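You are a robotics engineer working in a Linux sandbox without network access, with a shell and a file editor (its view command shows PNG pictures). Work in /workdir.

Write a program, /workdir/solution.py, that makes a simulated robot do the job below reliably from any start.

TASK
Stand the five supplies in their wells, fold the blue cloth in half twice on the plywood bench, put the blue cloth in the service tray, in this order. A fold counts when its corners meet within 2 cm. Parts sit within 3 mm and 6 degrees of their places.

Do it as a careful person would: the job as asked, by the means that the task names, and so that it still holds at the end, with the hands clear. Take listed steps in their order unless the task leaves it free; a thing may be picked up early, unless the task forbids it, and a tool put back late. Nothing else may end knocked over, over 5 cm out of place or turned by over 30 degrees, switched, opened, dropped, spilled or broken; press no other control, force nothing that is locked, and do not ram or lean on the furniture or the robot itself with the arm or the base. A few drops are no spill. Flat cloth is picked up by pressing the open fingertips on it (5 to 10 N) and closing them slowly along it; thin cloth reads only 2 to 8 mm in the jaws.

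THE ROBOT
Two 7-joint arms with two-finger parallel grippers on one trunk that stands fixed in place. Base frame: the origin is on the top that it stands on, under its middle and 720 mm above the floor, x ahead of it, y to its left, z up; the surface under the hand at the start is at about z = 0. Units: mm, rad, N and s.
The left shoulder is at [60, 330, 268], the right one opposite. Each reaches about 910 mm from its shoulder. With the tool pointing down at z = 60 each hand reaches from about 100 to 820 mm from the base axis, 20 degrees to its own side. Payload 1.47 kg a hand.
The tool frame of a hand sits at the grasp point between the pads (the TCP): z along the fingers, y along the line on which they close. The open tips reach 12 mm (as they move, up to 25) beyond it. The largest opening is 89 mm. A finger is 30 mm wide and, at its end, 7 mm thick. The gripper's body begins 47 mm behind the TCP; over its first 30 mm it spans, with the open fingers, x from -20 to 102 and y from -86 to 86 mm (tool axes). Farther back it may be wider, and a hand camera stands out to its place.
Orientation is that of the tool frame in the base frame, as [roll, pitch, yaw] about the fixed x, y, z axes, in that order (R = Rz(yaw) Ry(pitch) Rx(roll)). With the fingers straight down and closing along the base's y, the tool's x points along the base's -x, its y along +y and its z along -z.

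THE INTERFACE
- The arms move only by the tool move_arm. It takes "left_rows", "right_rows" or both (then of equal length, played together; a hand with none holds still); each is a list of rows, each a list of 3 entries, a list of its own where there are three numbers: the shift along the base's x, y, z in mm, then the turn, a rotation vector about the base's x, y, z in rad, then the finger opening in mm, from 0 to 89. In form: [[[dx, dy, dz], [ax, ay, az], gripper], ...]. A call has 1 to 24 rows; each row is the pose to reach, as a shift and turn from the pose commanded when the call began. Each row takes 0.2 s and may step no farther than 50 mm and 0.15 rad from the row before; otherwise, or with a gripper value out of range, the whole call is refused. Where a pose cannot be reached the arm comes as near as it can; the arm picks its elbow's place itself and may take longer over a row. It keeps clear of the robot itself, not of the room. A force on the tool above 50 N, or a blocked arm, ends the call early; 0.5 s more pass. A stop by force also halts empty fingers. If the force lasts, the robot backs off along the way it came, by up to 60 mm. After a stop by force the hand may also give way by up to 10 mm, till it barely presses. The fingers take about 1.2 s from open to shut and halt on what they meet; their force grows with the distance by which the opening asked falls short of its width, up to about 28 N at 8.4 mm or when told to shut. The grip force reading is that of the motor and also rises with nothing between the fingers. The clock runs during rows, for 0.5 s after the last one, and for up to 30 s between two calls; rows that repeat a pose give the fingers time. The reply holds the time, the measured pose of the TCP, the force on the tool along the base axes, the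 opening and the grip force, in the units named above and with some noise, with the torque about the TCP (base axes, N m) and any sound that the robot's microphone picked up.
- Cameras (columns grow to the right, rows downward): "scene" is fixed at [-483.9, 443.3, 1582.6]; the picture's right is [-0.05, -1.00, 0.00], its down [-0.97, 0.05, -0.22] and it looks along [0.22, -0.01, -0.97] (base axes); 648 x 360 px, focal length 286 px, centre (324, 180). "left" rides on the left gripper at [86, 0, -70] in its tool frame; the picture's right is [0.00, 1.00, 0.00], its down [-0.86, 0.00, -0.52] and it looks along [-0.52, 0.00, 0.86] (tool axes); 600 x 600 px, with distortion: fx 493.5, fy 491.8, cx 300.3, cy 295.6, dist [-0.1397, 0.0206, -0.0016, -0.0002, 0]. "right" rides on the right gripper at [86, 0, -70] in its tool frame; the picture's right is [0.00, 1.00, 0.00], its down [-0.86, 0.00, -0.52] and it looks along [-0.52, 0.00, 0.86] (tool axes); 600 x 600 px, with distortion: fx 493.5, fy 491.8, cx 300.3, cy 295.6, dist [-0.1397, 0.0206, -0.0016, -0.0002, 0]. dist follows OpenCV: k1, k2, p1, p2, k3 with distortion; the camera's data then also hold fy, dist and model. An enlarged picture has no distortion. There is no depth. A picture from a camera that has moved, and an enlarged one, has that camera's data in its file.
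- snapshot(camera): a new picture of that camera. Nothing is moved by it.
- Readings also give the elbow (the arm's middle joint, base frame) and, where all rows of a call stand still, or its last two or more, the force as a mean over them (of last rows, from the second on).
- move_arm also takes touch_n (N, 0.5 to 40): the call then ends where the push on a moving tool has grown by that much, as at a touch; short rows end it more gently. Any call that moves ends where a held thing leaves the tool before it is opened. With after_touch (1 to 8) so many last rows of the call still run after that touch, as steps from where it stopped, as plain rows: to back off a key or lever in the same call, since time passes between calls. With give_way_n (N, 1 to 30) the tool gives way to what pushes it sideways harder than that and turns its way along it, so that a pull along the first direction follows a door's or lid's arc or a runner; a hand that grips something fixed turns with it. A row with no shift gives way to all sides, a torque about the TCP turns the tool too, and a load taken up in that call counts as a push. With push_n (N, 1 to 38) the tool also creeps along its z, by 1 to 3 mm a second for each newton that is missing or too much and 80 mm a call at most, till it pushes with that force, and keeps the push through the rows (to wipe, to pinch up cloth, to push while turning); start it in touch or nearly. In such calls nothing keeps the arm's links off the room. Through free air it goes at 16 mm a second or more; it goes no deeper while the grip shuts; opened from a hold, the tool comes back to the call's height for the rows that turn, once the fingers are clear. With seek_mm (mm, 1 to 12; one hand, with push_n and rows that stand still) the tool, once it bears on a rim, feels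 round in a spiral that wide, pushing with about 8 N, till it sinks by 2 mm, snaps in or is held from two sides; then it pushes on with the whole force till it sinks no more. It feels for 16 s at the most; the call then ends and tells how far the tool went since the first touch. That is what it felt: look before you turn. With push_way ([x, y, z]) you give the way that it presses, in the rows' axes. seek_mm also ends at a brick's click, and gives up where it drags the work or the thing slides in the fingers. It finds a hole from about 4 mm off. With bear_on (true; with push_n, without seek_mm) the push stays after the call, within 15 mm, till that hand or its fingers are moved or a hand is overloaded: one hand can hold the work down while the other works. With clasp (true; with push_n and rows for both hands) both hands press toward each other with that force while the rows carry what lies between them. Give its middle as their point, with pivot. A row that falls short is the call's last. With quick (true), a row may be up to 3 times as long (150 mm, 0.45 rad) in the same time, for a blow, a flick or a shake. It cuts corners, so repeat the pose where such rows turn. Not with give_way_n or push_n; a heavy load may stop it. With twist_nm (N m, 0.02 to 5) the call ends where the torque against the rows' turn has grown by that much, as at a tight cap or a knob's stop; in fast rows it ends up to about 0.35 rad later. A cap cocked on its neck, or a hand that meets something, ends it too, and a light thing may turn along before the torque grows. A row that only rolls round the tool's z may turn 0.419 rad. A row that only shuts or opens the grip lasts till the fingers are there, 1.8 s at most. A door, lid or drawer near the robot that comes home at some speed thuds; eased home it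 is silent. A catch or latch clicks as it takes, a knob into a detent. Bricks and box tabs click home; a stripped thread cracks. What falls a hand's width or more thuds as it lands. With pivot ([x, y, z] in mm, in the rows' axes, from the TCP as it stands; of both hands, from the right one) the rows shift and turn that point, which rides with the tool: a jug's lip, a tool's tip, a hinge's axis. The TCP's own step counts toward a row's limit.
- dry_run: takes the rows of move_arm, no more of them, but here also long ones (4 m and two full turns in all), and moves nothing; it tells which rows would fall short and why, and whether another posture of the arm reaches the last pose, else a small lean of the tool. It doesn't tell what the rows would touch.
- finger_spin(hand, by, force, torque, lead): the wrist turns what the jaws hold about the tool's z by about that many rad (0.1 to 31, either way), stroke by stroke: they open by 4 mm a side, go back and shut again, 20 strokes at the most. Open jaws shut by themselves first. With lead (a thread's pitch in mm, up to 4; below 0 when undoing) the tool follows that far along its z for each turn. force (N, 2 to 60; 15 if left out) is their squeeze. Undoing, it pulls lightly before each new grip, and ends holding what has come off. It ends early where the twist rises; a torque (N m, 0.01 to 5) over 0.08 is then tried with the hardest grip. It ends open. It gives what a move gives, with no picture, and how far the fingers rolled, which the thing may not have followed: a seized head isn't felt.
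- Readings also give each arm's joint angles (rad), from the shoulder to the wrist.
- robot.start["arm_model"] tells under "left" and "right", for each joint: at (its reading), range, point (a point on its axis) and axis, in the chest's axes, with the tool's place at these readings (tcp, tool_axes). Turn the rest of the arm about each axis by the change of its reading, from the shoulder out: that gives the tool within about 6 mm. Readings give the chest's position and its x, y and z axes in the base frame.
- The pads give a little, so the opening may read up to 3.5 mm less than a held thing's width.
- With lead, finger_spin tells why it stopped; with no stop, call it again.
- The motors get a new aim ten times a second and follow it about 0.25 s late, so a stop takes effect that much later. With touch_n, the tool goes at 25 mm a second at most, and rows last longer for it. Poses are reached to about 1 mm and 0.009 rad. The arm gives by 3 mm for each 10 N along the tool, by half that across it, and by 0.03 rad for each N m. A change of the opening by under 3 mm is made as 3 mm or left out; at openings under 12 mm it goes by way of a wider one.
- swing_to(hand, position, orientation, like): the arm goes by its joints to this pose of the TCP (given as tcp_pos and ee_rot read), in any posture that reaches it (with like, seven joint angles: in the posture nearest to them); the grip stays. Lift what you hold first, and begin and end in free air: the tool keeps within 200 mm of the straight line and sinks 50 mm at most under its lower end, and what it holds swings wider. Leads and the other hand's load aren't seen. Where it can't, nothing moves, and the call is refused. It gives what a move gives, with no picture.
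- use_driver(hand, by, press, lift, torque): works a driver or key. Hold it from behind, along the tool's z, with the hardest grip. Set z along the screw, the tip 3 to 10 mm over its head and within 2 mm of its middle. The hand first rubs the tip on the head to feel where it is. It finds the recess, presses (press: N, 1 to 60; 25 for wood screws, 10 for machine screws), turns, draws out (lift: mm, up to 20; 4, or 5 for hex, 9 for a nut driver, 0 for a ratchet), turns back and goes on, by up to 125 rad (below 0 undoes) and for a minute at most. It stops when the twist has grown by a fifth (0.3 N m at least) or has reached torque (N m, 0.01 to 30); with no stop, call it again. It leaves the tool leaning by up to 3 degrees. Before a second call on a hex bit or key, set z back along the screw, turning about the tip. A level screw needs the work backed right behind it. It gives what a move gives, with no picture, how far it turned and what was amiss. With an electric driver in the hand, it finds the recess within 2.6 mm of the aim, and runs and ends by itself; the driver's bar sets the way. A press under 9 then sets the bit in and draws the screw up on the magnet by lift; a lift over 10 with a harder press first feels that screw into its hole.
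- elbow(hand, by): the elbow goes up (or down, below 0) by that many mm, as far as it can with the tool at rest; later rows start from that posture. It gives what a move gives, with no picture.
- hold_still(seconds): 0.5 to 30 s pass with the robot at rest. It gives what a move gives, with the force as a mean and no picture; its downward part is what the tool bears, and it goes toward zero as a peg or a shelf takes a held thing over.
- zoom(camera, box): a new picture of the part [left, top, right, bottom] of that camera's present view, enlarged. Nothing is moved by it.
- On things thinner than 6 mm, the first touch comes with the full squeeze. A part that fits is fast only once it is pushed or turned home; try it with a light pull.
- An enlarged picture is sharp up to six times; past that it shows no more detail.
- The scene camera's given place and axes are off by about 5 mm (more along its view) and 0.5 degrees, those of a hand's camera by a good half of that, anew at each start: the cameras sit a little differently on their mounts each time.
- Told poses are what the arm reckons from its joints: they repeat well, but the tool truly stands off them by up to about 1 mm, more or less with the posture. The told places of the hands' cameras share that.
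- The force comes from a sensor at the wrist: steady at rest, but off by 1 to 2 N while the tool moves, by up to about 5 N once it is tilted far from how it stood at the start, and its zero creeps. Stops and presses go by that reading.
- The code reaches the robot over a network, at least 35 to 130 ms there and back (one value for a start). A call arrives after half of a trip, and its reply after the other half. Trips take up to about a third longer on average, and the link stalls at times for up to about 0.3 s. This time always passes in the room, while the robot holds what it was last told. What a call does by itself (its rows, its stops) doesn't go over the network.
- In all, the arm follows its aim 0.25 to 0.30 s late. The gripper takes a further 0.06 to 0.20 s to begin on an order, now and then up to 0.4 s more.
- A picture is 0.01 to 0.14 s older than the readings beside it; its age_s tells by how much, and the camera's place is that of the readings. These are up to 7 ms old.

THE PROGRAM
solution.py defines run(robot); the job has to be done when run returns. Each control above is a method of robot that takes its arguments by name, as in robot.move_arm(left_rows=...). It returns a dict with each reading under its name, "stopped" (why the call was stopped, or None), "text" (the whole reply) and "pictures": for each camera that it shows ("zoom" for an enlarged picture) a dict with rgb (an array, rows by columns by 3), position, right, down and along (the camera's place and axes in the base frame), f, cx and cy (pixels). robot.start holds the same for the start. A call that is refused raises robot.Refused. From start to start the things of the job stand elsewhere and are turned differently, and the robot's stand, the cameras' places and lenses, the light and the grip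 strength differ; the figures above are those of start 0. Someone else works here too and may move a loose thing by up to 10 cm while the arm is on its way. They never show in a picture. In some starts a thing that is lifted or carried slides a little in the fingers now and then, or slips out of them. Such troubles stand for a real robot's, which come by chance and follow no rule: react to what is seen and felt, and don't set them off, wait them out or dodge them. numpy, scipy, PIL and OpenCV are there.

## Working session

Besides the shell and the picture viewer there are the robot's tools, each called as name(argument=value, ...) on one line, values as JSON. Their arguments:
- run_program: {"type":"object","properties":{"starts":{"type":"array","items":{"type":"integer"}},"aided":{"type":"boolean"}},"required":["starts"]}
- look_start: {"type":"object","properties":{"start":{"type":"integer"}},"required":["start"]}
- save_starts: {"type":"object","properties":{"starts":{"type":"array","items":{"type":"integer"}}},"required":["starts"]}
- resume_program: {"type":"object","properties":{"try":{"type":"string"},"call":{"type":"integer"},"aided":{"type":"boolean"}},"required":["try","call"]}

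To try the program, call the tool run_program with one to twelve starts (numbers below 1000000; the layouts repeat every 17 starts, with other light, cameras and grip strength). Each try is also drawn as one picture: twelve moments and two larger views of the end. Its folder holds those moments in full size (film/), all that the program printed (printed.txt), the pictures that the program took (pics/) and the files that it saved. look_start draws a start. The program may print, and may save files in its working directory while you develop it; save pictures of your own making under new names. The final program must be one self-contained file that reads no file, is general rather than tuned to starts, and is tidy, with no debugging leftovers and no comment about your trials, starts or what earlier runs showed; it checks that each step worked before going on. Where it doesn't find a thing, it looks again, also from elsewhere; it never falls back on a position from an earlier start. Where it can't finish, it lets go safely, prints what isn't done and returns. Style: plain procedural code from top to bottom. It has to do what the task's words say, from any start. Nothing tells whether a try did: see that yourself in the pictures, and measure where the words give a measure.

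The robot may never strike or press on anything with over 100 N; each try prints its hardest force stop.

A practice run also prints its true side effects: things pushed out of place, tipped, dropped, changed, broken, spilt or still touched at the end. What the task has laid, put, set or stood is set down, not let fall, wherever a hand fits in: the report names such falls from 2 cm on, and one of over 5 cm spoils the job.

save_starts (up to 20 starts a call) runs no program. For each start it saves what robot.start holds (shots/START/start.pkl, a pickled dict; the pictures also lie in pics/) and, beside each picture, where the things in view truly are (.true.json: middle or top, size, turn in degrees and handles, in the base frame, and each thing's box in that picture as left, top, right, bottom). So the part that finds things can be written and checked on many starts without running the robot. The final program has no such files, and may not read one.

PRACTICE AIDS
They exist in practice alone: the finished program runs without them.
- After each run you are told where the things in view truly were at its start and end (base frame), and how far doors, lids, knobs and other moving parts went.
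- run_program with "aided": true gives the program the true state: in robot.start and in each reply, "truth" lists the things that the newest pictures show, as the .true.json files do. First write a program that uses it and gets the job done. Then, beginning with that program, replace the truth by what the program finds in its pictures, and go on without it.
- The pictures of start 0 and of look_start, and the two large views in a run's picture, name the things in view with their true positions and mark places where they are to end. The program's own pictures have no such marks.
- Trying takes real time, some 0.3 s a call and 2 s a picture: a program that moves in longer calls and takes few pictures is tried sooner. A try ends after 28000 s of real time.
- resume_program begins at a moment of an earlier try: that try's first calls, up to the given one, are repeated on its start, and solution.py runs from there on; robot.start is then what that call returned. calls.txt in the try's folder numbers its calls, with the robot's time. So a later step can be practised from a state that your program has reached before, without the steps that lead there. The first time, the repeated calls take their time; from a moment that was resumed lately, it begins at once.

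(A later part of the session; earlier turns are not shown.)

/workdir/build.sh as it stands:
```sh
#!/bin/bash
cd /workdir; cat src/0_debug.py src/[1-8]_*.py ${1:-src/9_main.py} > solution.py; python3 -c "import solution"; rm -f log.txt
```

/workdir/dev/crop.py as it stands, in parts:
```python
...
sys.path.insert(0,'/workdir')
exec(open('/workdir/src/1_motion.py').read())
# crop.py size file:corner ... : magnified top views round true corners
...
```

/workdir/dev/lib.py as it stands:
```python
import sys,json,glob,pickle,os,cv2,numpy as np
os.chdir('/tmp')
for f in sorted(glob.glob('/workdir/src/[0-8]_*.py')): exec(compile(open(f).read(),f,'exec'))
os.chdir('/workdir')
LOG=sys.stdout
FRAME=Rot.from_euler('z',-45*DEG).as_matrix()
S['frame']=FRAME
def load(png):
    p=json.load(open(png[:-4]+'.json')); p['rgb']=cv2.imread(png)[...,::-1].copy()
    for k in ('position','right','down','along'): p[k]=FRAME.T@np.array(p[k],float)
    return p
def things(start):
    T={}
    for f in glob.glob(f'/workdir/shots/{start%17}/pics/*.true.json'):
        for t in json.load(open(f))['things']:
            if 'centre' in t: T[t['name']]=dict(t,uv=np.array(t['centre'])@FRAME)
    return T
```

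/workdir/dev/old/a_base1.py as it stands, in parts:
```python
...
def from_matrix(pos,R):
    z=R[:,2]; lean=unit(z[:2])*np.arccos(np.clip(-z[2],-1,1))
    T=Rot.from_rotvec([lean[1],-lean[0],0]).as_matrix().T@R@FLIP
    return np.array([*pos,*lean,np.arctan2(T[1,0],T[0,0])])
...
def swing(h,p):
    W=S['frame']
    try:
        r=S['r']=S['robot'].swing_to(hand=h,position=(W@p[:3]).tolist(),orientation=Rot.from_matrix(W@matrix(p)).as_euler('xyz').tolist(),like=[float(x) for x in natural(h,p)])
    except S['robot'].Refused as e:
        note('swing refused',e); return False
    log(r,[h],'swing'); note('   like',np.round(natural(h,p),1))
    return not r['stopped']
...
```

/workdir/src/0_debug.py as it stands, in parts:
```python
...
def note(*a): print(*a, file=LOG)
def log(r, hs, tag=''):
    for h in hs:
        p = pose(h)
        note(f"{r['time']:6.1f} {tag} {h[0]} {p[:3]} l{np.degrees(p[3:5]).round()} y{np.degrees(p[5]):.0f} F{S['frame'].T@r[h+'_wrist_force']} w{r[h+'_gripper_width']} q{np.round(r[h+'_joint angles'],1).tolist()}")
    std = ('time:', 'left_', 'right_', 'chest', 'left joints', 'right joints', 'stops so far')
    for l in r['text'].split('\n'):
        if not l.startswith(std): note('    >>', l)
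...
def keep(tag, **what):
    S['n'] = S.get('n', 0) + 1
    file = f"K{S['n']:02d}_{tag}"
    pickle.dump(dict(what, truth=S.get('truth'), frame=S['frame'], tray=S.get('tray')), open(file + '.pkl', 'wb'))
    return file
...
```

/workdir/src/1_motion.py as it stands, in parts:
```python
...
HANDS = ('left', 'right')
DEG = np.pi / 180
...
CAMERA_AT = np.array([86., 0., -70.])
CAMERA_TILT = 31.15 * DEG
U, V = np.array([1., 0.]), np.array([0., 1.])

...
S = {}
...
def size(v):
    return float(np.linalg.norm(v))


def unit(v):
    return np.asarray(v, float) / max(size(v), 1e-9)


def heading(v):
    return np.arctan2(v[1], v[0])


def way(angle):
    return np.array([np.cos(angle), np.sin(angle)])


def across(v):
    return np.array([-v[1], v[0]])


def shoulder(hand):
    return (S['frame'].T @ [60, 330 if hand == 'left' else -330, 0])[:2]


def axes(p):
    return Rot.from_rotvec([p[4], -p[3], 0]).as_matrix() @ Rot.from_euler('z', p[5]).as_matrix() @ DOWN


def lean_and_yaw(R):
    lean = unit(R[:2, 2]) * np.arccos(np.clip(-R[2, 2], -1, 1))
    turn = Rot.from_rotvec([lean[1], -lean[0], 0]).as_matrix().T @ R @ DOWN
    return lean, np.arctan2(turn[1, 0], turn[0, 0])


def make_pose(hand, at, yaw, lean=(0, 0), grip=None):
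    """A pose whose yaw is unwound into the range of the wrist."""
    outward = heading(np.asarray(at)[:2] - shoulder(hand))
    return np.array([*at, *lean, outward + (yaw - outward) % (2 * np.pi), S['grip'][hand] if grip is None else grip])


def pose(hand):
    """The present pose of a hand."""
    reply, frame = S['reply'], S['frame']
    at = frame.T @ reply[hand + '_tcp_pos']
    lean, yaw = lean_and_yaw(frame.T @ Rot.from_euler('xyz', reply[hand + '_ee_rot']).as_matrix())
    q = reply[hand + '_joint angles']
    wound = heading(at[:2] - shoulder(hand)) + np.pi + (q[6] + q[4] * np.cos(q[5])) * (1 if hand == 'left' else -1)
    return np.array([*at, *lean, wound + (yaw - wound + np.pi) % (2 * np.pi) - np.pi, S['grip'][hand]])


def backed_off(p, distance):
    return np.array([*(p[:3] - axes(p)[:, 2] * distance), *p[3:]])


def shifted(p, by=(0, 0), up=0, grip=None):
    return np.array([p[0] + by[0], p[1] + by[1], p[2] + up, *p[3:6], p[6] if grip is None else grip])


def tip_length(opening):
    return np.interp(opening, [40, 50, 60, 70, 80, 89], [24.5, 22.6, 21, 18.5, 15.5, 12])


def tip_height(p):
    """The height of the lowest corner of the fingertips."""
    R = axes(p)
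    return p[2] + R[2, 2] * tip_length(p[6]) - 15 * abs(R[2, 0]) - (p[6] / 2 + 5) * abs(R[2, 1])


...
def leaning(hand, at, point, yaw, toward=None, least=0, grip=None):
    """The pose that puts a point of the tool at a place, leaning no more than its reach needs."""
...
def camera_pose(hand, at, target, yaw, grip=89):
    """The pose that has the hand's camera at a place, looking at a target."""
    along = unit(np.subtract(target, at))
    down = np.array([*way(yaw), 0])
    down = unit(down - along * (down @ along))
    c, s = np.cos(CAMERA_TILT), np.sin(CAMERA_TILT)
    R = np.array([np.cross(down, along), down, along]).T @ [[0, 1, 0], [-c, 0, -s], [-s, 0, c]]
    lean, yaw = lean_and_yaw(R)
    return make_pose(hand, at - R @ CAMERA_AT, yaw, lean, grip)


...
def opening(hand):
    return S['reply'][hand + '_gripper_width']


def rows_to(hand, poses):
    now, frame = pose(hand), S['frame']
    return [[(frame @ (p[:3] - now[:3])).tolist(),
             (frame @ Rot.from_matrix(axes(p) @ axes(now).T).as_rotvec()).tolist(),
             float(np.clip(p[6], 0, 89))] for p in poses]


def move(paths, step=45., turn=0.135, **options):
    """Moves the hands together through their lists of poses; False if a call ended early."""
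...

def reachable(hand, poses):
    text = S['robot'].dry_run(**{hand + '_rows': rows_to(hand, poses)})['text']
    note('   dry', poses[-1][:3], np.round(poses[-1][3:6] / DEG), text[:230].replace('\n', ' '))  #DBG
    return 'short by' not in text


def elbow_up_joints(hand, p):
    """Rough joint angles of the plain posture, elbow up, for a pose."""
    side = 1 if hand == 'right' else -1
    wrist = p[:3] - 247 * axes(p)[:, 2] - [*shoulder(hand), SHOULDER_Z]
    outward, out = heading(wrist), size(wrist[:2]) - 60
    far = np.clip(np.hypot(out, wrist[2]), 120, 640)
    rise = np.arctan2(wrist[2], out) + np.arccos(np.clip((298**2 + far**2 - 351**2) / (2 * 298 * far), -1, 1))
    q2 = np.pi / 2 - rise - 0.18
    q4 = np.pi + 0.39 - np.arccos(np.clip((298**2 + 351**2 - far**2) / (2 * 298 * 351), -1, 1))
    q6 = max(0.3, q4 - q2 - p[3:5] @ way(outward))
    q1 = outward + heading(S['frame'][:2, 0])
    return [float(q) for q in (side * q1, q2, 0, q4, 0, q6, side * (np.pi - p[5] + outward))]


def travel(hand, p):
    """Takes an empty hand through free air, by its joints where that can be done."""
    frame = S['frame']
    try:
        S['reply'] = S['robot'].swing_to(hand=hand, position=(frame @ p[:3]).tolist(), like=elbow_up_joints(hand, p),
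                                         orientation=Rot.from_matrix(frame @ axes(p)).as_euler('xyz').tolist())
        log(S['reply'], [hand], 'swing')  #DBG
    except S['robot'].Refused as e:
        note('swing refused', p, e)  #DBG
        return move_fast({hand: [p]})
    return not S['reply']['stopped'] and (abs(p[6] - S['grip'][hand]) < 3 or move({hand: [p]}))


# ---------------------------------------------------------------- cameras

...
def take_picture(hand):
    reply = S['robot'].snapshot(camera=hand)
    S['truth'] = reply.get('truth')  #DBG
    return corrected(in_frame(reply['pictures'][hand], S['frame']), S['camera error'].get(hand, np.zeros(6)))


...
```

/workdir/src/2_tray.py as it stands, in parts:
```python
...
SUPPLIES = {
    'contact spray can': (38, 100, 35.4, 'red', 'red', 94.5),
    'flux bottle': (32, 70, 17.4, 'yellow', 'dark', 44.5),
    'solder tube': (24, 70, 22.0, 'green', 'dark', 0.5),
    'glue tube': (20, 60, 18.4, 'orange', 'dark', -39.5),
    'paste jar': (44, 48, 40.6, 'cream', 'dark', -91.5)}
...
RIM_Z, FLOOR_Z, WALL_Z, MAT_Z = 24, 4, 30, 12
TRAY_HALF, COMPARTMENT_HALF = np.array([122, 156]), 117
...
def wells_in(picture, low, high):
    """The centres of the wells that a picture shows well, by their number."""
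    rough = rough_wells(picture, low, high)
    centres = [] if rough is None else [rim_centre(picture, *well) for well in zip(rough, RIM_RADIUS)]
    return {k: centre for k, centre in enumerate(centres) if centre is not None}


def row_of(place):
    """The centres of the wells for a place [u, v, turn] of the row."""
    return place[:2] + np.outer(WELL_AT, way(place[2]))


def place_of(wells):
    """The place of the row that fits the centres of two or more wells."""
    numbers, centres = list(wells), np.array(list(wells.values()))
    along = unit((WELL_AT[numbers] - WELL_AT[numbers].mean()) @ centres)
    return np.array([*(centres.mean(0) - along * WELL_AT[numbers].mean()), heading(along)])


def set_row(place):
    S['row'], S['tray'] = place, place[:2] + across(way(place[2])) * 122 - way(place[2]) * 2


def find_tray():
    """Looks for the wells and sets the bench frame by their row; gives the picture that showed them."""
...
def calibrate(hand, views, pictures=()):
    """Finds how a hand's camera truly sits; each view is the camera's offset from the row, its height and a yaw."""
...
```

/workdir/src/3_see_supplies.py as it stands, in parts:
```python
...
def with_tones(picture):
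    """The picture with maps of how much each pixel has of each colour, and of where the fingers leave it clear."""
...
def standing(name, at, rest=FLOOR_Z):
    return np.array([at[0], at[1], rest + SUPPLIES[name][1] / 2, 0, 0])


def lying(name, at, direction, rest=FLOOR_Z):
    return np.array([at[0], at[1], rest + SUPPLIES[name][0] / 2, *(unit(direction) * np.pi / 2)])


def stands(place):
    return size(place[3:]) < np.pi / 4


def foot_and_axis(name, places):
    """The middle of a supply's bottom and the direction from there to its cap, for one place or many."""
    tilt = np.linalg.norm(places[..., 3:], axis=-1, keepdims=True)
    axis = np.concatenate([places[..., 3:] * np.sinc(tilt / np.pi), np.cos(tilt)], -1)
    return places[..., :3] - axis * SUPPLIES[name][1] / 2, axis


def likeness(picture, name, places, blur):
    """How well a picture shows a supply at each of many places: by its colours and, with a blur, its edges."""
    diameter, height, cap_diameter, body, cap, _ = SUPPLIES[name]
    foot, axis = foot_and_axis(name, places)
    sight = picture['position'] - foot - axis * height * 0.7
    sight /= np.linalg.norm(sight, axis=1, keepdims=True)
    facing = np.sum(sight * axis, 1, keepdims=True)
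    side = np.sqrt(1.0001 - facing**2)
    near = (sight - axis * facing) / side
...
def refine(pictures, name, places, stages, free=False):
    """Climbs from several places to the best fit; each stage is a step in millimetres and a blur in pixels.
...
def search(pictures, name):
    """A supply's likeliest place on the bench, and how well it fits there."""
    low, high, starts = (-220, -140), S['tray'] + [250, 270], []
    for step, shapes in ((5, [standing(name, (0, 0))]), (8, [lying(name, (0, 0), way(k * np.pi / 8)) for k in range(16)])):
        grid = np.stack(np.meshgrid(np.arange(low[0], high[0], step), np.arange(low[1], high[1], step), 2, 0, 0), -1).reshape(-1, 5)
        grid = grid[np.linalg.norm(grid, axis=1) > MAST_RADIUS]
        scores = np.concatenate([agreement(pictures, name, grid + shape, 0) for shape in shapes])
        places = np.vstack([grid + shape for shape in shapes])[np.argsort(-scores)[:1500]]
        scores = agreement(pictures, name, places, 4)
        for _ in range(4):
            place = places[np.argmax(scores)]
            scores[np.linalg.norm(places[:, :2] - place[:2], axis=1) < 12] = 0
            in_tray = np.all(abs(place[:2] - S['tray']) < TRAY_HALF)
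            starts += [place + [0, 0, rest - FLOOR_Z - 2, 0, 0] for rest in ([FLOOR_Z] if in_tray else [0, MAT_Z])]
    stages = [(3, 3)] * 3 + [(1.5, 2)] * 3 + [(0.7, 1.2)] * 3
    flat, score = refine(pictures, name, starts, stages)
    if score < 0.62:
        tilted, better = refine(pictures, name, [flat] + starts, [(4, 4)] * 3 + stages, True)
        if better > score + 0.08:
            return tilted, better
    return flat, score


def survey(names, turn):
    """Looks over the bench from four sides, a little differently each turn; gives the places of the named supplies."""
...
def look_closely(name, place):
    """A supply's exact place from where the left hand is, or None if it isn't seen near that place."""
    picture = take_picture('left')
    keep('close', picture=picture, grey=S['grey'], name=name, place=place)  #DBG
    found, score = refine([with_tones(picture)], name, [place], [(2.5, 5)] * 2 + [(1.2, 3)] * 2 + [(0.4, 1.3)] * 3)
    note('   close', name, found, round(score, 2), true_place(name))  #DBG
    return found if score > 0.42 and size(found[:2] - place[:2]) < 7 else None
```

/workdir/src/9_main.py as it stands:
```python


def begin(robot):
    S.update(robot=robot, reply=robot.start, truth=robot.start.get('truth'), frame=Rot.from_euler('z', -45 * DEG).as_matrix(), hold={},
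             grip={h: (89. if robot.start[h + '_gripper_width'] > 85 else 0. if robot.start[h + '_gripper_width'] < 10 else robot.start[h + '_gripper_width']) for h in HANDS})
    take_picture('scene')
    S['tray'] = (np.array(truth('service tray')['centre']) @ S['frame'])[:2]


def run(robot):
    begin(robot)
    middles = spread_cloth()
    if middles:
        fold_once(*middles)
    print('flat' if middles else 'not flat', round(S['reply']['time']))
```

```bash
cd /workdir && python3 - <<'E'
p='src/3_see_supplies.py'; s=open(p).read()
s=s.replace('''def likeness(picture''','''def both_ways(name, place):
    """A place and, for a lying supply, the one with its ends swapped about its label."""
    shift = foot_and_axis(name, place)[1] * SUPPLIES[name][1] * 0.07
    return [place] if stands(place) else [place, np.array([*(place[:3] + shift * [1, 1, 0]), *-place[3:]])]


def likeness(picture''',1)
s=s.replace('''            starts += [place + [0, 0, rest - FLOOR_Z - 2, 0, 0] for rest in ([FLOOR_Z] if in_tray else [0, MAT_Z])]''',
'''            for rest in [FLOOR_Z] if in_tray else [0, MAT_Z]:
                starts += both_ways(name, place + [0, 0, rest - FLOOR_Z - 2, 0, 0])''')
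s=s.replace("name, [place], [(2.5, 5)]","name, both_ways(name, place), [(2.5, 5)]")
s=s.replace("    return found if score > 0.42 and size(found[:2] - place[:2]) < 7 else None","    return found if score > 0.42 and size(found[:2] - place[:2]) < 7 and size(found[3:] - place[3:]) < 0.4 else None")
open(p,'w').write(s)

p='src/1_motion.py'; s=open(p).read()
a=s.index("def reachable"); b=s.index("def elbow_up_joints")
s=s[:a]+'''def rehearse(hand, poses):
    """What the robot says of a way through poses, without moving."""
    text = S['robot'].dry_run(**{hand + '_rows': rows_to(hand, poses)})['text']
    note('   dry', poses[-1][:3], np.round(poses[-1][3:6] / DEG), text[:230].replace('\\n', ' '))  #DBG
    return text


def reachable(hand, poses):
    return 'short by' not in rehearse(hand, poses)


'''+s[b:]
a=s.index("def travel"); b=s.index("# ---------------------------------------------------------------- cameras")
s=s[:a]+'''def swing(hand, p):
    """Takes a hand through free air by its joints; False where there is no such way."""
    frame = S['frame']
    try:
        S['reply'] = S['robot'].swing_to(hand=hand, position=(frame @ p[:3]).tolist(), like=elbow_up_joints(hand, p),
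                                         orientation=Rot.from_matrix(frame @ axes(p)).as_euler('xyz').tolist())
        log(S['reply'], [hand], 'swing')  #DBG
    except S['robot'].Refused as e:
        note('swing refused', p, e)  #DBG
        return False
    return not S['reply']['stopped']


def travel(hand, p):
    """Takes an empty hand through free air to a pose."""
    if swing(hand, p):
        return abs(p[6] - S['grip'][hand]) < 3 or move({hand: [p]})
    return move({hand: [p]})


'''+s[b:]
s=s.replace("U, V = np.array([1., 0.]), np.array([0., 1.])","U, V, UP = np.array([1., 0.]), np.array([0., 1.]), np.array([0., 0., 1.])")
s=s.replace('''def shoulder(hand):''','''def turning(a, b):
    """The shortest rotation from one direction to another."""
    normal = np.cross(a, b)
    return Rot.from_rotvec(unit(normal) * np.arctan2(size(normal), np.dot(a, b))).as_matrix()


def shoulder(hand):''')
s=s.replace('''def pose(hand):''','''def pose_with(hand, at, R, grip=None):
    lean, yaw = lean_and_yaw(R)
    return make_pose(hand, at, yaw, lean, grip)


def pose(hand):''',1)
s=s.replace('''    lean, yaw = lean_and_yaw(R)
    return make_pose(hand, at - R @ CAMERA_AT, yaw, lean, grip)''','''    return pose_with(hand, at - R @ CAMERA_AT, R, grip)''')
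s=s.replace('''def tip_length(''','''def raised(p, z):
    return shifted(p, up=max(0, z - p[2]))


def tip_length(''')
open(p,'w').write(s)
E
cat > src/4_supplies.py <<'E'


# ---------------------------------------------------------------- handling the supplies (left hand)

def half_height(name, place):
    tilt = size(place[3:])
    return (SUPPLIES[name][1] * abs(np.cos(tilt)) + SUPPLIES[name][0] * np.sin(tilt)) / 2


def top_of(name, place):
    return place[2] + half_height(name, place)


def well_of(name):
    return row_of(S['row'])[list(SUPPLIES).index(name)]


def is_in_well(name, place):
    return size(place[3:]) < 0.12 and size(place[:3] - standing(name, well_of(name))[:3]) < 6


def compartment():
    return S['tray'] + across(way(S['row'][2])) * 34


def squared(axis):
    """The nearest upright or level direction."""
    return UP if axis[2] > np.cos(np.pi / 4) else unit(axis * [1, 1, 0])


def grasp_pose(name, place, yaw, lean, along=0):
    """Open fingers round the top of a standing supply, or round a lying one at a distance from its middle."""
    diameter, height = SUPPLIES[name][:2]
    foot, axis = foot_and_axis(name, place)
    level = height - min(height - 35, 21) if stands(place) else height * 0.45 + along
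    R = turning(squared(axis), axis) @ axes([0, 0, 0, *lean, yaw])
    p = backed_off(pose_with('left', foot + axis * level, R, diameter), tip_length(diameter) - 12)
    return shifted(p, up=max(0, place[2] - half_height(name, place) + 2.5 - tip_height(p)), grip=diameter + 18)


def clearance(p, others):
    """How far the fingers and the gripper's body stay from the tray's walls and the other supplies."""
    fingers = [[x, side * (p[6] / 2 + y), z] for x in (-15, 0, 15) for side in (-1, 1) for y, z in ((0, 24), (7, 24), (11, 0), (20, -25))]
    body = [[x, y, -47] for x in (-37, 0, 37) for y in (-60, -30, 0, 30, 60)] + [[70, 0, -47], [102, 0, -47]]
    points = p[:3] + np.array(fingers + body) @ axes(p).T
    gaps = [np.max([(abs(points[:, :2] - S['tray']) - TRAY_HALF).max(1), points[:, 2] - WALL_Z,
                    COMPARTMENT_HALF - abs(points[:, :2] - compartment()).max(1)], 0)]
    for name, place in others.items():
        foot, axis = foot_and_axis(name, place)
        level = (points - foot) @ axis
        out = np.linalg.norm(points - foot - np.outer(level, axis), axis=1) - SUPPLIES[name][0] / 2
        gaps.append(np.max([out, -level, level - SUPPLIES[name][1]], 0))
    return min(np.min(gaps), 15)


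def choose_grasp(name, place, grips, others):
    """Brings the hand near a supply for the plainest grip (yaw, lean, distance from the middle) that is clear and in reach."""
    outward = heading(place[:2] - shoulder('left'))

    def cost(grip):
        p = grasp_pose(name, place, *grip)
        return (abs(p[5] - outward - np.pi) + 3 * size(p[3:5]) + abs(grip[2]) / 40 - clearance(p, others) / 3
                + np.random.rand() * S['failures'][name])
    for grip in sorted(grips, key=cost)[:45]:
        p = grasp_pose(name, place, *grip)
        near = backed_off(p, 100)
        if clearance(p, others) < -4 or 'no clear posture' in rehearse('left', [p]):
            continue
        if swing('left', raised(near, 200)) and reachable('left', [near, p]) and move({'left': [near, near]}):
            return grip
    return None


def holds(name):
    return -5 < opening('left') - SUPPLIES[name][0] < 3


def release(name):
    p = shifted(pose('left'), grip=min(SUPPLIES[name][0] + 14, 89))
    move({'left': [p]})
    move({'left': [backed_off(p, 45), raised(backed_off(p, 60), 150)]}, step=30)


def pick_up(name, place, grips, others):
    """Takes hold of a supply, and takes note of how it sits in the fingers."""
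    grip = choose_grasp(name, place, grips, others)
    seen = None if grip is None else look_closely(name, place)
    if seen is None:
        return False
    turn = 0 if stands(place) else heading(seen[3:]) - heading(place[3:])
    p = grasp_pose(name, seen, grip[0] + turn, size(grip[1]) * way(heading(grip[1]) + turn), grip[2])
    move({'left': [backed_off(p, 48)]})
    move({'left': [backed_off(p, 12), p]}, step=5, touch_n=5)
    reached, (foot, axis) = pose('left'), foot_and_axis(name, seen)
    S['foot'], S['axis'] = (foot - reached[:3]) @ axes(reached), axis @ axes(reached)
    if size(reached[:3] - p[:3]) < 9:
        move({'left': [shifted(reached, grip=SUPPLIES[name][0] - 12)]})
        if holds(name):
            return True
    release(name)
    return False


def held_axis():
    return axes(pose('left')) @ S['axis']


def held_pose(foot, axis, turn=0):
    """The pose that tips the held supply's axis into a direction, turns it about the vertical and has its bottom at a place."""
    R = Rot.from_euler('z', turn).as_matrix() @ turning(held_axis(), axis) @ axes(pose('left'))
    return pose_with('left', foot - R @ S['foot'], R)


def lower(by, force=4):
    """Lowers the left hand till it touches something; False if the arm can't go that way."""
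    move({'left': [shifted(pose('left'), up=-by)]}, step=2.5, touch_n=force)
    return 'short by' not in S['reply']['text']


def set_down(name):
    """Lowers the held supply till it rests, moving toward the tray's middle if the arm can't; then lets go."""
    for _ in range(3):
        p = pose('left')
        if not holds(name) or lower(p[2] + axes(p)[2] @ S['foot'] + 2):
            break
        p = shifted(pose('left'), up=15)
        move({'left': [p, shifted(p, unit(compartment() - p[:2]) * 40)]})
    release(name)


def carry(name, goal, others, onward=()):
    """Lifts the held supply over what is near its way and brings it to a pose from which the onward ones are in reach."""
    start = pose('left')
    line = np.linspace(start[:2], goal[:2], 12)
    tops = [top_of(*other) for other in others.items() if np.linalg.norm(line - other[1][:2], axis=1).min() < 130]
    lift = max(tops + [WALL_Z]) + 25 - min(start[2] + axes(start)[2] @ S['foot'], tip_height(start))
    high = shifted(start, up=max(lift, 25))
    path = [shifted(high, (goal[:2] - start[:2]) * 0.3), raised(goal, high[2]), goal]
    move({'left': [shifted(start, up=12), high]}, step=35)
    if holds(name) and not reachable('left', path + list(onward)):
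        move({'left': [shifted(high, up=50)]}, step=35)
        if not holds(name) or not swing('left', raised(goal, high[2] + 50)):
            return False
        path = [goal]
    return holds(name) and move({'left': path}, step=35, turn=0.14) and holds(name)


def free_lane(others):
    """The place in the compartment where a lying supply has the most room to be taken at a slant."""
    def room(spot):
        lane = np.linspace(spot - V * 50, spot + V * 130, 10)
        return min([np.linalg.norm(lane - place[:2], axis=1).min() for place in others.values() if place[1] > S['row'][1] + 20] + [90])
    return max((compartment() + [u, -30] for u in (0, -50, 50)), key=room)


def lay_in_tray(name, place, others):
    """Moves a lying supply to the compartment, its cap toward the front; gives the place where it was left, or None."""
    (diameter, height), along = SUPPLIES[name][:2], unit(place[3:])
    grips = [(heading(along) + turn, (along * a + across(along) * b) * DEG, s)
             for turn in (0, np.pi) for a in (0, -15, 15, -30, 30) for b in (0, -14, 14) for s in (0, -0.2 * height)]
    if not pick_up(name, place, grips, others):
        return None
    spot, axis = free_lane(others), squared(held_axis())
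    goal = held_pose((*(spot - V * height / 2), FLOOR_Z + diameter / 2 + 16), axis, np.pi / 2 - heading(axis))
    carried = carry(name, goal, others)
    set_down(name)
    return lying(name, spot, V) if carried else None


def slanted_grip(place):
    return heading(place[3:]), unit(place[3:]) * -54 * DEG, 0


def can_be_stood_up(name, place, others):
    return (np.all(abs(place[:2] - compartment() + V * 30) < [70, 30]) and size(place[3:] - V * np.pi / 2) < 0.6
            and clearance(grasp_pose(name, place, *slanted_grip(place)), others) > 2)


def stand_up(name, place, others):
    """Takes a supply that lies in the compartment at a slant and tips it upright; gives the place where it was left, or None."""
    if not pick_up(name, place, [slanted_grip(place)], others):
        return None
    spot = np.array([place[0], compartment()[1] + 55])
    path = [shifted(pose('left'), up=45), held_pose((*spot, 60), UP), held_pose((*spot, FLOOR_Z + 16), UP)]
    carried = move({'left': path}, step=30) and holds(name)
    set_down(name)
    return standing(name, spot) if carried else None


def well_grip(name):
    """The yaw and slant that keep the hand off the right arm's pedestal at a well, and that well within reach."""
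    well = well_of(name)
    if size(well - shoulder('right')) < 205:
        return 212 * DEG, 8 * DEG
    return np.pi, -size(leaning('left', (*well, SUPPLIES[name][1] + 40), [0, 0, 12], np.pi, U)[3:5])


def put_in_well(name, place, others):
    """Takes a standing supply and lowers it into its well; gives the place where it was left, or None."""
    well, (yaw, slant) = well_of(name), well_grip(name)
    if not pick_up(name, place, [(angle, way(angle) * slant, 0) for angle in np.arange(0, 360, 12) * DEG], others):
        return None
    hover = held_pose((*well, RIM_Z + 14), UP, yaw - pose('left')[5])
    seat, before = shifted(hover, up=FLOOR_Z - RIM_Z - 14), shifted(hover, V * 65, 10)
    if not carry(name, before, others, [hover, seat]):
        set_down(name)
        return None
    if move({'left': [hover, hover]}, step=5, touch_n=6) and lower(hover[2] - seat[2] + 4, 6):
        gap = pose('left')[2] - seat[2]
        note('   gap', round(gap, 1))  #DBG
        if gap > 5 and holds(name):
            move({'left': [pose('left')] * 3}, push_n=10, seek_mm=6, push_way=[0, 0, -1])
            note('   gap after seek', round(pose('left')[2] - seat[2], 1))  #DBG
        if pose('left')[2] - seat[2] < max(7, gap - 14) or not holds(name):
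            release(name)
            return standing(name, well)
    spot, p = free_lane(others) + V * 50, raised(pose('left'), hover[2] + 15)
    move({'left': [p]})
    move({'left': [shifted(p, spot - p[:2])]}, step=30)
    set_down(name)
    return None


def check_wells(names):
    """Looks at the row of wells and takes note of where it is now; gives those of the names that stand in their wells."""
    middle = S['row'][:2]
    travel('left', camera_pose('left', np.array([*(middle + V * 130), 290]), [*middle, RIM_Z], 270 * DEG))
    picture = take_picture('left')
    keep('wells', picture=picture, grey=S['grey'])  #DBG
    centres = wells_in(picture, np.round(middle) - 230, np.round(middle) + 230)
    if len(centres) > 1:
        set_row(place_of(centres))
    picture, stages = with_tones(picture), [(2.5, 5)] * 2 + [(1.2, 3)] * 2 + [(0.4, 1.3)] * 3
    fits = {name: refine([picture], name, [standing(name, well_of(name))], stages) for name in names}
    note('   wells', list(centres), S['row'] * [1, 1, 1 / DEG], [(name[:4], round(size(place[:2] - well_of(name)), 1), round(score, 2)) for name, (place, score) in fits.items()])  #DBG
    return [name for name, (place, score) in fits.items() if score > 0.42 and is_in_well(name, place)]


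def urgency(name, place):
    """Standing supplies go first, the tallest before the others; then those that lie in the tray."""
    return top_of(name, place) + 100 * stands(place) + 50 * np.all(abs(place[:2] - S['tray']) < TRAY_HALF)


def stand_supplies():
    """Brings every supply to its well; gives the names of those that aren't there."""
    done, places, surveys, S['failures'] = [], {}, 0, dict.fromkeys(SUPPLIES, 0)
    while len(done) < len(SUPPLIES) and surveys < 20:
        waiting = [name for name in places if name not in done]
        if not waiting:
            places = {name: standing(name, well_of(name)) for name in done}
            places.update(survey([name for name in SUPPLIES if name not in done], surveys))
            done = [name for name in places if is_in_well(name, places[name])]
            surveys += 1
            continue
        name = max(waiting, key=lambda n: urgency(n, places[n]) - 200 * (S['failures'][n] // 3))
        place = places.pop(name)
        note('== ', name, place, round(S['reply']['time']))  #DBG
        step = put_in_well if stands(place) else stand_up if can_be_stood_up(name, place, places) else lay_in_tray
        place = step(name, place, places)
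        if place is None:
            S['failures'][name] += 1
            places = {}
        elif is_in_well(name, place):
            seen = check_wells(done + [name])
            places = {**places, name: place} if len(seen) > len(done) else {}
            done = seen
        else:
            places[name] = place
    return [name for name in SUPPLIES if name not in done]
E
cat > dev/exp_supplies.py <<'E'


def run(robot):
    S.update({'robot': robot, 'reply': robot.start, 'frame': np.eye(3), 'hold': {}, 'camera error': {}, 'grip': dict.fromkeys(HANDS, 89.)})
    overview = find_tray()
    travel('left', make_pose('left', (100, 330, 330), np.pi))
    calibrate('right', [(200, 260, 450, 250), (120, 100, 280, 350), (200, 200, 280, 180), (50, 110, 280, 110)])
    travel('right', make_pose('right', (720, -230, 330), np.pi))
    calibrate('left', [(0, 60, 250, 100), (0, 106, 240, 270), (0, 180, 200, 270)], [overview])
    print('left', stand_supplies(), round(S['reply']['time']), S['failures'].values())
E
sed -i "s/'flux bottle': (32/'flux bottle': (32/" src/2_tray.py; ./build.sh dev/exp_supplies.py; python3 dev/t_survey.py 'runs/030_start8' 6
```

```text
030_start8 3 contact spray can [449.3  88.5  23. ] 90 0.45 [449.6  89.7  23. ] 90 
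030_start8 5 contact spray can [451.3  89.   23. ] 90 0.46 [451.7  89.   23. ] 90 
0 20 25.078874826431274 [59.9 61.6 67.2 72.6]
```

```bash
cd /workdir && python3 - <<'E'
p='src/4_supplies.py'; s=open(p).read()
s=s.replace('''    while len(done) < len(SUPPLIES) and surveys < 20:
        waiting =''','''    for _ in range(80):
        if len(done) == len(SUPPLIES) or surveys > 20:
            break
        waiting =''')
s=s.replace('''        place = step(name, place, places)
        if place is None:
            S['failures'][name] += 1
            places = {}''','''        place = step(name, place, places)
        S['failures'][name] += place is None or step is lay_in_tray
        if place is None:
            places = {}''')
open(p,'w').write(s)
E
./build.sh dev/exp_supplies.py
```

```text
(no output)
```

run_program(starts=[1,2,8,11,12,14,16,7], aided=true)

```text
start 1: the program ran to its end; ended at 417 s after 288 calls; force stops 0; side effects: none; picture: runs/032_start1/film.png
truly, at the start (base frame, mm): contact spray can middle [99.0, 173.0, 62.0], turned 23.0 degrees; flux bottle middle [139.0, 110.0, 47.0], turned 151.0 degrees; glue tube middle [10.0, 170.0, 10.0], turned 43.0 degrees; paste jar middle [194.0, 144.0, 36.0], turned -33.0 degrees; blue cloth middle [483.0, -496.0, 21.0], its own corners [[532.0, -598.0, 8.0], [554.0, -506.0, 1.0], [461.0, -427.0, 1.0], [420.0, -587.0, 9.0]], 22% lying open; plywood bench top [64.0, -148.0, 0.0], turned 135.0 degrees; service tray top [300.0, -82.0, 4.0], turned 135.0 degrees; service tray middle [276.0, -106.0, 15.0], turned 135.0 degrees; supplies mat middle [134.0, 106.0, 6.0], turned 135.0 degrees
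truly, at the end (base frame, mm): contact spray can middle [258.0, -260.0, 54.0], turned 106.0 degrees; flux bottle middle [222.0, -224.0, 39.0], turned -104.0 degrees; solder tube middle [192.0, -193.0, 39.0], turned -142.0 degrees; glue tube middle [162.0, -165.0, 34.0], turned 70.0 degrees; paste jar middle [125.0, -129.0, 28.0], turned 65.0 degrees; blue cloth middle [483.0, -496.0, 21.0], its own corners [[532.0, -598.0, 8.0], [554.0, -506.0, 1.0], [461.0, -427.0, 1.0], [420.0, -587.0, 9.0]], 22% lying open; plywood bench top [64.0, -148.0, 0.0], turned 135.0 degrees; service tray top [300.0, -82.0, 4.0], turned 135.0 degrees; service tray middle [276.0, -106.0, 15.0], turned 135.0 degrees; supplies mat middle [134.0, 106.0, 6.0], turned 135.0 degrees
left [] 417 dict_values([1, 0, 1, 1, 3])

start 2: the program ran to its end; ended at 458 s after 312 calls; force stops 0; side effects: none; picture: runs/032_start2/film.png
truly, at the start (base frame, mm): contact spray can middle [147.0, -28.0, 62.0], turned -109.0 degrees; flux bottle middle [65.0, 171.0, 16.0], turned 45.0 degrees; solder tube middle [249.0, 184.0, 12.0], turned -36.0 degrees; glue tube middle [120.0, 214.0, 10.0], turned 40.0 degrees; paste jar middle [124.0, 49.0, 36.0], turned 52.0 degrees; blue cloth middle [532.0, -486.0, 24.0], its own corners [[607.0, -559.0, 3.0], [600.0, -480.0, 1.0], [505.0, -403.0, 2.0], [486.0, -577.0, 1.0]], 19% lying open; plywood bench top [99.0, -184.0, 0.0], turned 135.0 degrees; service tray top [335.0, -117.0, 4.0], turned 135.0 degrees; service tray middle [311.0, -141.0, 15.0], turned 135.0 degrees; supplies mat middle [170.0, 71.0, 6.0], turned 135.0 degrees
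truly, at the end (base frame, mm): contact spray can middle [294.0, -293.0, 54.0], turned 158.0 degrees; flux bottle middle [258.0, -257.0, 39.0], turned 36.0 degrees; solder tube middle [228.0, -226.0, 39.0], turned 169.0 degrees; glue tube middle [199.0, -197.0, 34.0], turned -37.0 degrees; paste jar middle [164.0, -161.0, 28.0], turned 120.0 degrees; blue cloth middle [532.0, -486.0, 24.0], its own corners [[607.0, -559.0, 3.0], [600.0, -480.0, 1.0], [505.0, -403.0, 2.0], [486.0, -577.0, 1.0]], 19% lying open; plywood bench top [99.0, -184.0, 0.0], turned 135.0 degrees; service tray top [337.0, -116.0, 4.0], turned 134.0 degrees; service tray middle [313.0, -139.0, 15.0], turned 134.0 degrees; supplies mat middle [170.0, 71.0, 6.0], turned 135.0 degrees
left [] 458 dict_values([2, 1, 3, 1, 0])

start 8: the program ran to its end; ended at 376 s after 243 calls; force stops 0; side effects: none; picture: runs/032_start8/film.png
truly, at the start (base frame, mm): contact spray can middle [76.0, 152.0, 19.0], turned -132.0 degrees; flux bottle middle [118.0, 45.0, 47.0], turned 135.0 degrees; solder tube middle [151.0, -103.0, 12.0], turned 139.0 degrees; glue tube middle [312.0, 3.0, 42.0], turned -110.0 degrees; paste jar middle [273.0, 175.0, 22.0], turned -47.0 degrees; blue cloth middle [590.0, -598.0, 21.0], its own corners [[658.0, -687.0, 8.0], [667.0, -590.0, 1.0], [561.0, -501.0, 1.0], [540.0, -690.0, 1.0]], 20% lying open; plywood bench top [134.0, -219.0, 0.0], turned 135.0 degrees; service tray top [370.0, -153.0, 4.0], turned 135.0 degrees; service tray middle [346.0, -177.0, 15.0], turned 135.0 degrees; supplies mat middle [205.0, 35.0, 6.0], turned 135.0 degrees
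truly, at the end (base frame, mm): contact spray can middle [328.0, -331.0, 54.0], turned 144.0 degrees; flux bottle middle [292.0, -295.0, 39.0], turned 171.0 degrees; solder tube middle [261.0, -265.0, 39.0], turned -124.0 degrees; glue tube middle [233.0, -235.0, 34.0], turned -79.0 degrees; paste jar middle [196.0, -200.0, 28.0], turned -70.0 degrees; blue cloth middle [590.0, -598.0, 21.0], its own corners [[658.0, -687.0, 8.0], [667.0, -590.0, 1.0], [561.0, -501.0, 1.0], [540.0, -690.0, 1.0]], 20% lying open; plywood bench top [134.0, -219.0, 0.0], turned 135.0 degrees; service tray top [371.0, -153.0, 4.0], turned 135.0 degrees; service tray middle [347.0, -177.0, 15.0], turned 135.0 degrees; supplies mat middle [205.0, 35.0, 6.0], turned 135.0 degrees
left [] 376 dict_values([3, 0, 1, 0, 1])

start 11: the program ran to its end; ended at 550 s after 880 calls; force stops 0; side effects: none; picture: runs/032_start11/film.png
truly, at the start (base frame, mm): contact spray can middle [71.0, -66.0, 19.0], turned -42.0 degrees; paste jar middle [223.0, 145.0, 36.0], turned 16.0 degrees; blue cloth middle [559.0, -481.0, 20.0], its own corners [[606.0, -585.0, 5.0], [625.0, -489.0, 1.0], [538.0, -397.0, 1.0], [461.0, -554.0, 1.0]], 21% lying open; plywood bench top [99.0, -184.0, 0.0], turned 135.0 degrees; service tray top [335.0, -117.0, 4.0], turned 135.0 degrees; service tray middle [311.0, -141.0, 15.0], turned 135.0 degrees; supplies mat middle [145.0, 99.0, 6.0], turned 138.0 degrees
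truly, at the end (base frame, mm): contact spray can middle [71.0, -66.0, 19.0], turned -42.0 degrees; flux bottle middle [257.0, -259.0, 39.0], turned -100.0 degrees; solder tube middle [227.0, -229.0, 39.0], turned -96.0 degrees; glue tube middle [199.0, -200.0, 34.0], turned 21.0 degrees; paste jar middle [161.0, -163.0, 28.0], turned 47.0 degrees; blue cloth middle [559.0, -481.0, 20.0], its own corners [[606.0, -585.0, 5.0], [625.0, -489.0, 1.0], [538.0, -397.0, 1.0], [461.0, -554.0, 1.0]], 21% lying open; plywood bench top [99.0, -184.0, 0.0], turned 135.0 degrees; service tray top [335.0, -117.0, 4.0], turned 135.0 degrees; service tray middle [311.0, -141.0, 15.0], turned 135.0 degrees; supplies mat middle [145.0, 99.0, 6.0], turned 138.0 degrees
left ['contact spray can'] 550 dict_values([12, 7, 1, 0, 0])

start 12: the program ran to its end; ended at 238 s after 144 calls; force stops 0; side effects: none; picture: runs/032_start12/film.png
truly, at the start (base frame, mm): contact spray can middle [378.0, 98.0, 19.0], turned 134.0 degrees; solder tube middle [273.0, -32.0, 47.0], turned 105.0 degrees; paste jar middle [191.0, 27.0, 36.0], turned -174.0 degrees; blue cloth middle [538.0, -599.0, 20.0], its own corners [[578.0, -715.0, 1.0], [611.0, -613.0, 1.0], [508.0, -500.0, 1.0], [458.0, -667.0, 22.0]], 24% lying open; service tray top [370.0, -153.0, 4.0], turned 135.0 degrees; service tray middle [346.0, -177.0, 15.0], turned 135.0 degrees; supplies mat middle [211.0, 40.0, 6.0], turned 134.0 degrees
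truly, at the end (base frame, mm): contact spray can middle [328.0, -330.0, 54.0], turned 158.0 degrees; flux bottle middle [292.0, -295.0, 39.0], turned 73.0 degrees; solder tube middle [262.0, -263.0, 39.0], turned 117.0 degrees; glue tube middle [233.0, -235.0, 34.0], turned -141.0 degrees; paste jar middle [197.0, -198.0, 28.0], turned -118.0 degrees; blue cloth middle [538.0, -599.0, 20.0], its own corners [[578.0, -715.0, 1.0], [611.0, -613.0, 1.0], [508.0, -500.0, 1.0], [458.0, -667.0, 22.0]], 24% lying open; plywood bench top [134.0, -219.0, 0.0], turned 135.0 degrees; service tray top [371.0, -152.0, 4.0], turned 135.0 degrees; service tray middle [347.0, -176.0, 15.0], turned 135.0 degrees; supplies mat middle [211.0, 40.0, 6.0], turned 134.0 degrees
left [] 238 dict_values([1, 0, 0, 0, 0])

start 14: the program ran to its end; ended at 393 s after 248 calls; force stops 0; side effects: none; picture: runs/032_start14/film.png
truly, at the start (base frame, mm): contact spray can middle [157.0, 104.0, 62.0], turned -57.0 degrees; flux bottle middle [98.0, 209.0, 16.0], turned 49.0 degrees; solder tube middle [200.0, 25.0, 47.0], turned -42.0 degrees; glue tube middle [56.0, 154.0, 10.0], turned -132.0 degrees; paste jar middle [220.0, 148.0, 36.0], turned 100.0 degrees; blue cloth middle [617.0, -517.0, 19.0], its own corners [[632.0, -637.0, 8.0], [692.0, -576.0, 1.0], [607.0, -435.0, 1.0], [550.0, -588.0, 10.0]], 22% lying open; plywood bench top [99.0, -184.0, 0.0], turned 135.0 degrees; service tray top [335.0, -117.0, 4.0], turned 135.0 degrees; service tray middle [311.0, -141.0, 15.0], turned 135.0 degrees; supplies mat middle [169.0, 67.0, 6.0], turned 139.0 degrees
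truly, at the end (base frame, mm): contact spray can middle [293.0, -296.0, 54.0], turned -33.0 degrees; flux bottle middle [258.0, -261.0, 39.0], turned 147.0 degrees; solder tube middle [227.0, -230.0, 39.0], turned 17.0 degrees; glue tube middle [199.0, -201.0, 34.0], turned 107.0 degrees; paste jar middle [162.0, -165.0, 28.0], turned 156.0 degrees; blue cloth middle [617.0, -517.0, 19.0], its own corners [[632.0, -637.0, 8.0], [692.0, -576.0, 1.0], [607.0, -435.0, 1.0], [550.0, -588.0, 10.0]], 22% lying open; plywood bench top [99.0, -184.0, 0.0], turned 135.0 degrees; service tray top [335.0, -117.0, 4.0], turned 135.0 degrees; service tray middle [311.0, -142.0, 15.0], turned 135.0 degrees; supplies mat middle [169.0, 67.0, 6.0], turned 139.0 degrees
left [] 393 dict_values([0, 3, 0, 1, 1])

start 16: the program ran to its end; ended at 265 s after 167 calls; force stops 0; side effects: none; picture: runs/032_start16/film.png
truly, at the start (base frame, mm): contact spray can middle [105.0, 81.0, 62.0], turned 27.0 degrees; flux bottle middle [42.0, 166.0, 16.0], turned -135.0 degrees; solder tube middle [160.0, 126.0, 47.0], turned -121.0 degrees; glue tube middle [288.0, 50.0, 42.0], turned 33.0 degrees; paste jar middle [122.0, -2.0, 36.0], turned 180.0 degrees; blue cloth middle [528.0, -562.0, 21.0], its own corners [[617.0, -645.0, 7.0], [604.0, -563.0, 1.0], [470.0, -484.0, 1.0], [511.0, -646.0, 1.0]], 21% lying open; service tray top [335.0, -117.0, 4.0], turned 135.0 degrees; service tray middle [311.0, -141.0, 15.0], turned 135.0 degrees; supplies mat middle [170.0, 71.0, 6.0], turned 135.0 degrees
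truly, at the end (base frame, mm): contact spray can middle [293.0, -295.0, 54.0], turned 62.0 degrees; flux bottle middle [257.0, -259.0, 39.0], turned -164.0 degrees; solder tube middle [226.0, -229.0, 39.0], turned -69.0 degrees; glue tube middle [198.0, -200.0, 34.0], turned 65.0 degrees; paste jar middle [161.0, -165.0, 28.0], turned -112.0 degrees; blue cloth middle [528.0, -562.0, 21.0], its own corners [[617.0, -645.0, 7.0], [604.0, -563.0, 1.0], [470.0, -484.0, 1.0], [511.0, -646.0, 1.0]], 21% lying open; plywood bench top [99.0, -184.0, 0.0], turned 135.0 degrees; service tray top [335.0, -117.0, 4.0], turned 135.0 degrees; service tray middle [311.0, -141.0, 15.0], turned 135.0 degrees; supplies mat middle [170.0, 71.0, 6.0], turned 135.0 degrees
left [] 265 dict_values([0, 1, 1, 0, 0])

start 7: the program ran to its end; ended at 266 s after 170 calls; force stops 0; side effects: none; picture: runs/032_start7/film.png
truly, at the start (base frame, mm): contact spray can middle [141.0, -39.0, 62.0], turned -34.0 degrees; flux bottle middle [105.0, 116.0, 47.0], turned -11.0 degrees; solder tube middle [122.0, 40.0, 47.0], turned 132.0 degrees; glue tube middle [243.0, 185.0, 10.0], turned -52.0 degrees; paste jar middle [233.0, 48.0, 36.0], turned 19.0 degrees; blue cloth middle [528.0, -497.0, 20.0], its own corners [[628.0, -580.0, 9.0], [605.0, -502.0, 1.0], [489.0, -401.0, 1.0], [509.0, -562.0, 26.0]], 24% lying open; plywood bench top [99.0, -184.0, 0.0], turned 135.0 degrees; service tray top [335.0, -117.0, 4.0], turned 135.0 degrees; service tray middle [311.0, -141.0, 15.0], turned 135.0 degrees; supplies mat middle [163.0, 76.0, 6.0], turned 132.0 degrees
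truly, at the end (base frame, mm): contact spray can middle [292.0, -296.0, 54.0], turned 2.0 degrees; flux bottle middle [257.0, -260.0, 39.0], turned 24.0 degrees; solder tube middle [226.0, -229.0, 39.0], turned 176.0 degrees; glue tube middle [198.0, -201.0, 34.0], turned 44.0 degrees; paste jar middle [161.0, -164.0, 28.0], turned 65.0 degrees; blue cloth middle [528.0, -497.0, 20.0], its own corners [[628.0, -580.0, 9.0], [605.0, -502.0, 1.0], [489.0, -401.0, 1.0], [509.0, -562.0, 26.0]], 24% lying open; plywood bench top [99.0, -184.0, 0.0], turned 135.0 degrees; service tray top [335.0, -117.0, 4.0], turned 135.0 degrees; service tray middle [311.0, -142.0, 15.0], turned 135.0 degrees; supplies mat middle [163.0, 76.0, 6.0], turned 132.0 degrees
left [] 266 dict_values([0, 0, 1, 1, 0])
```

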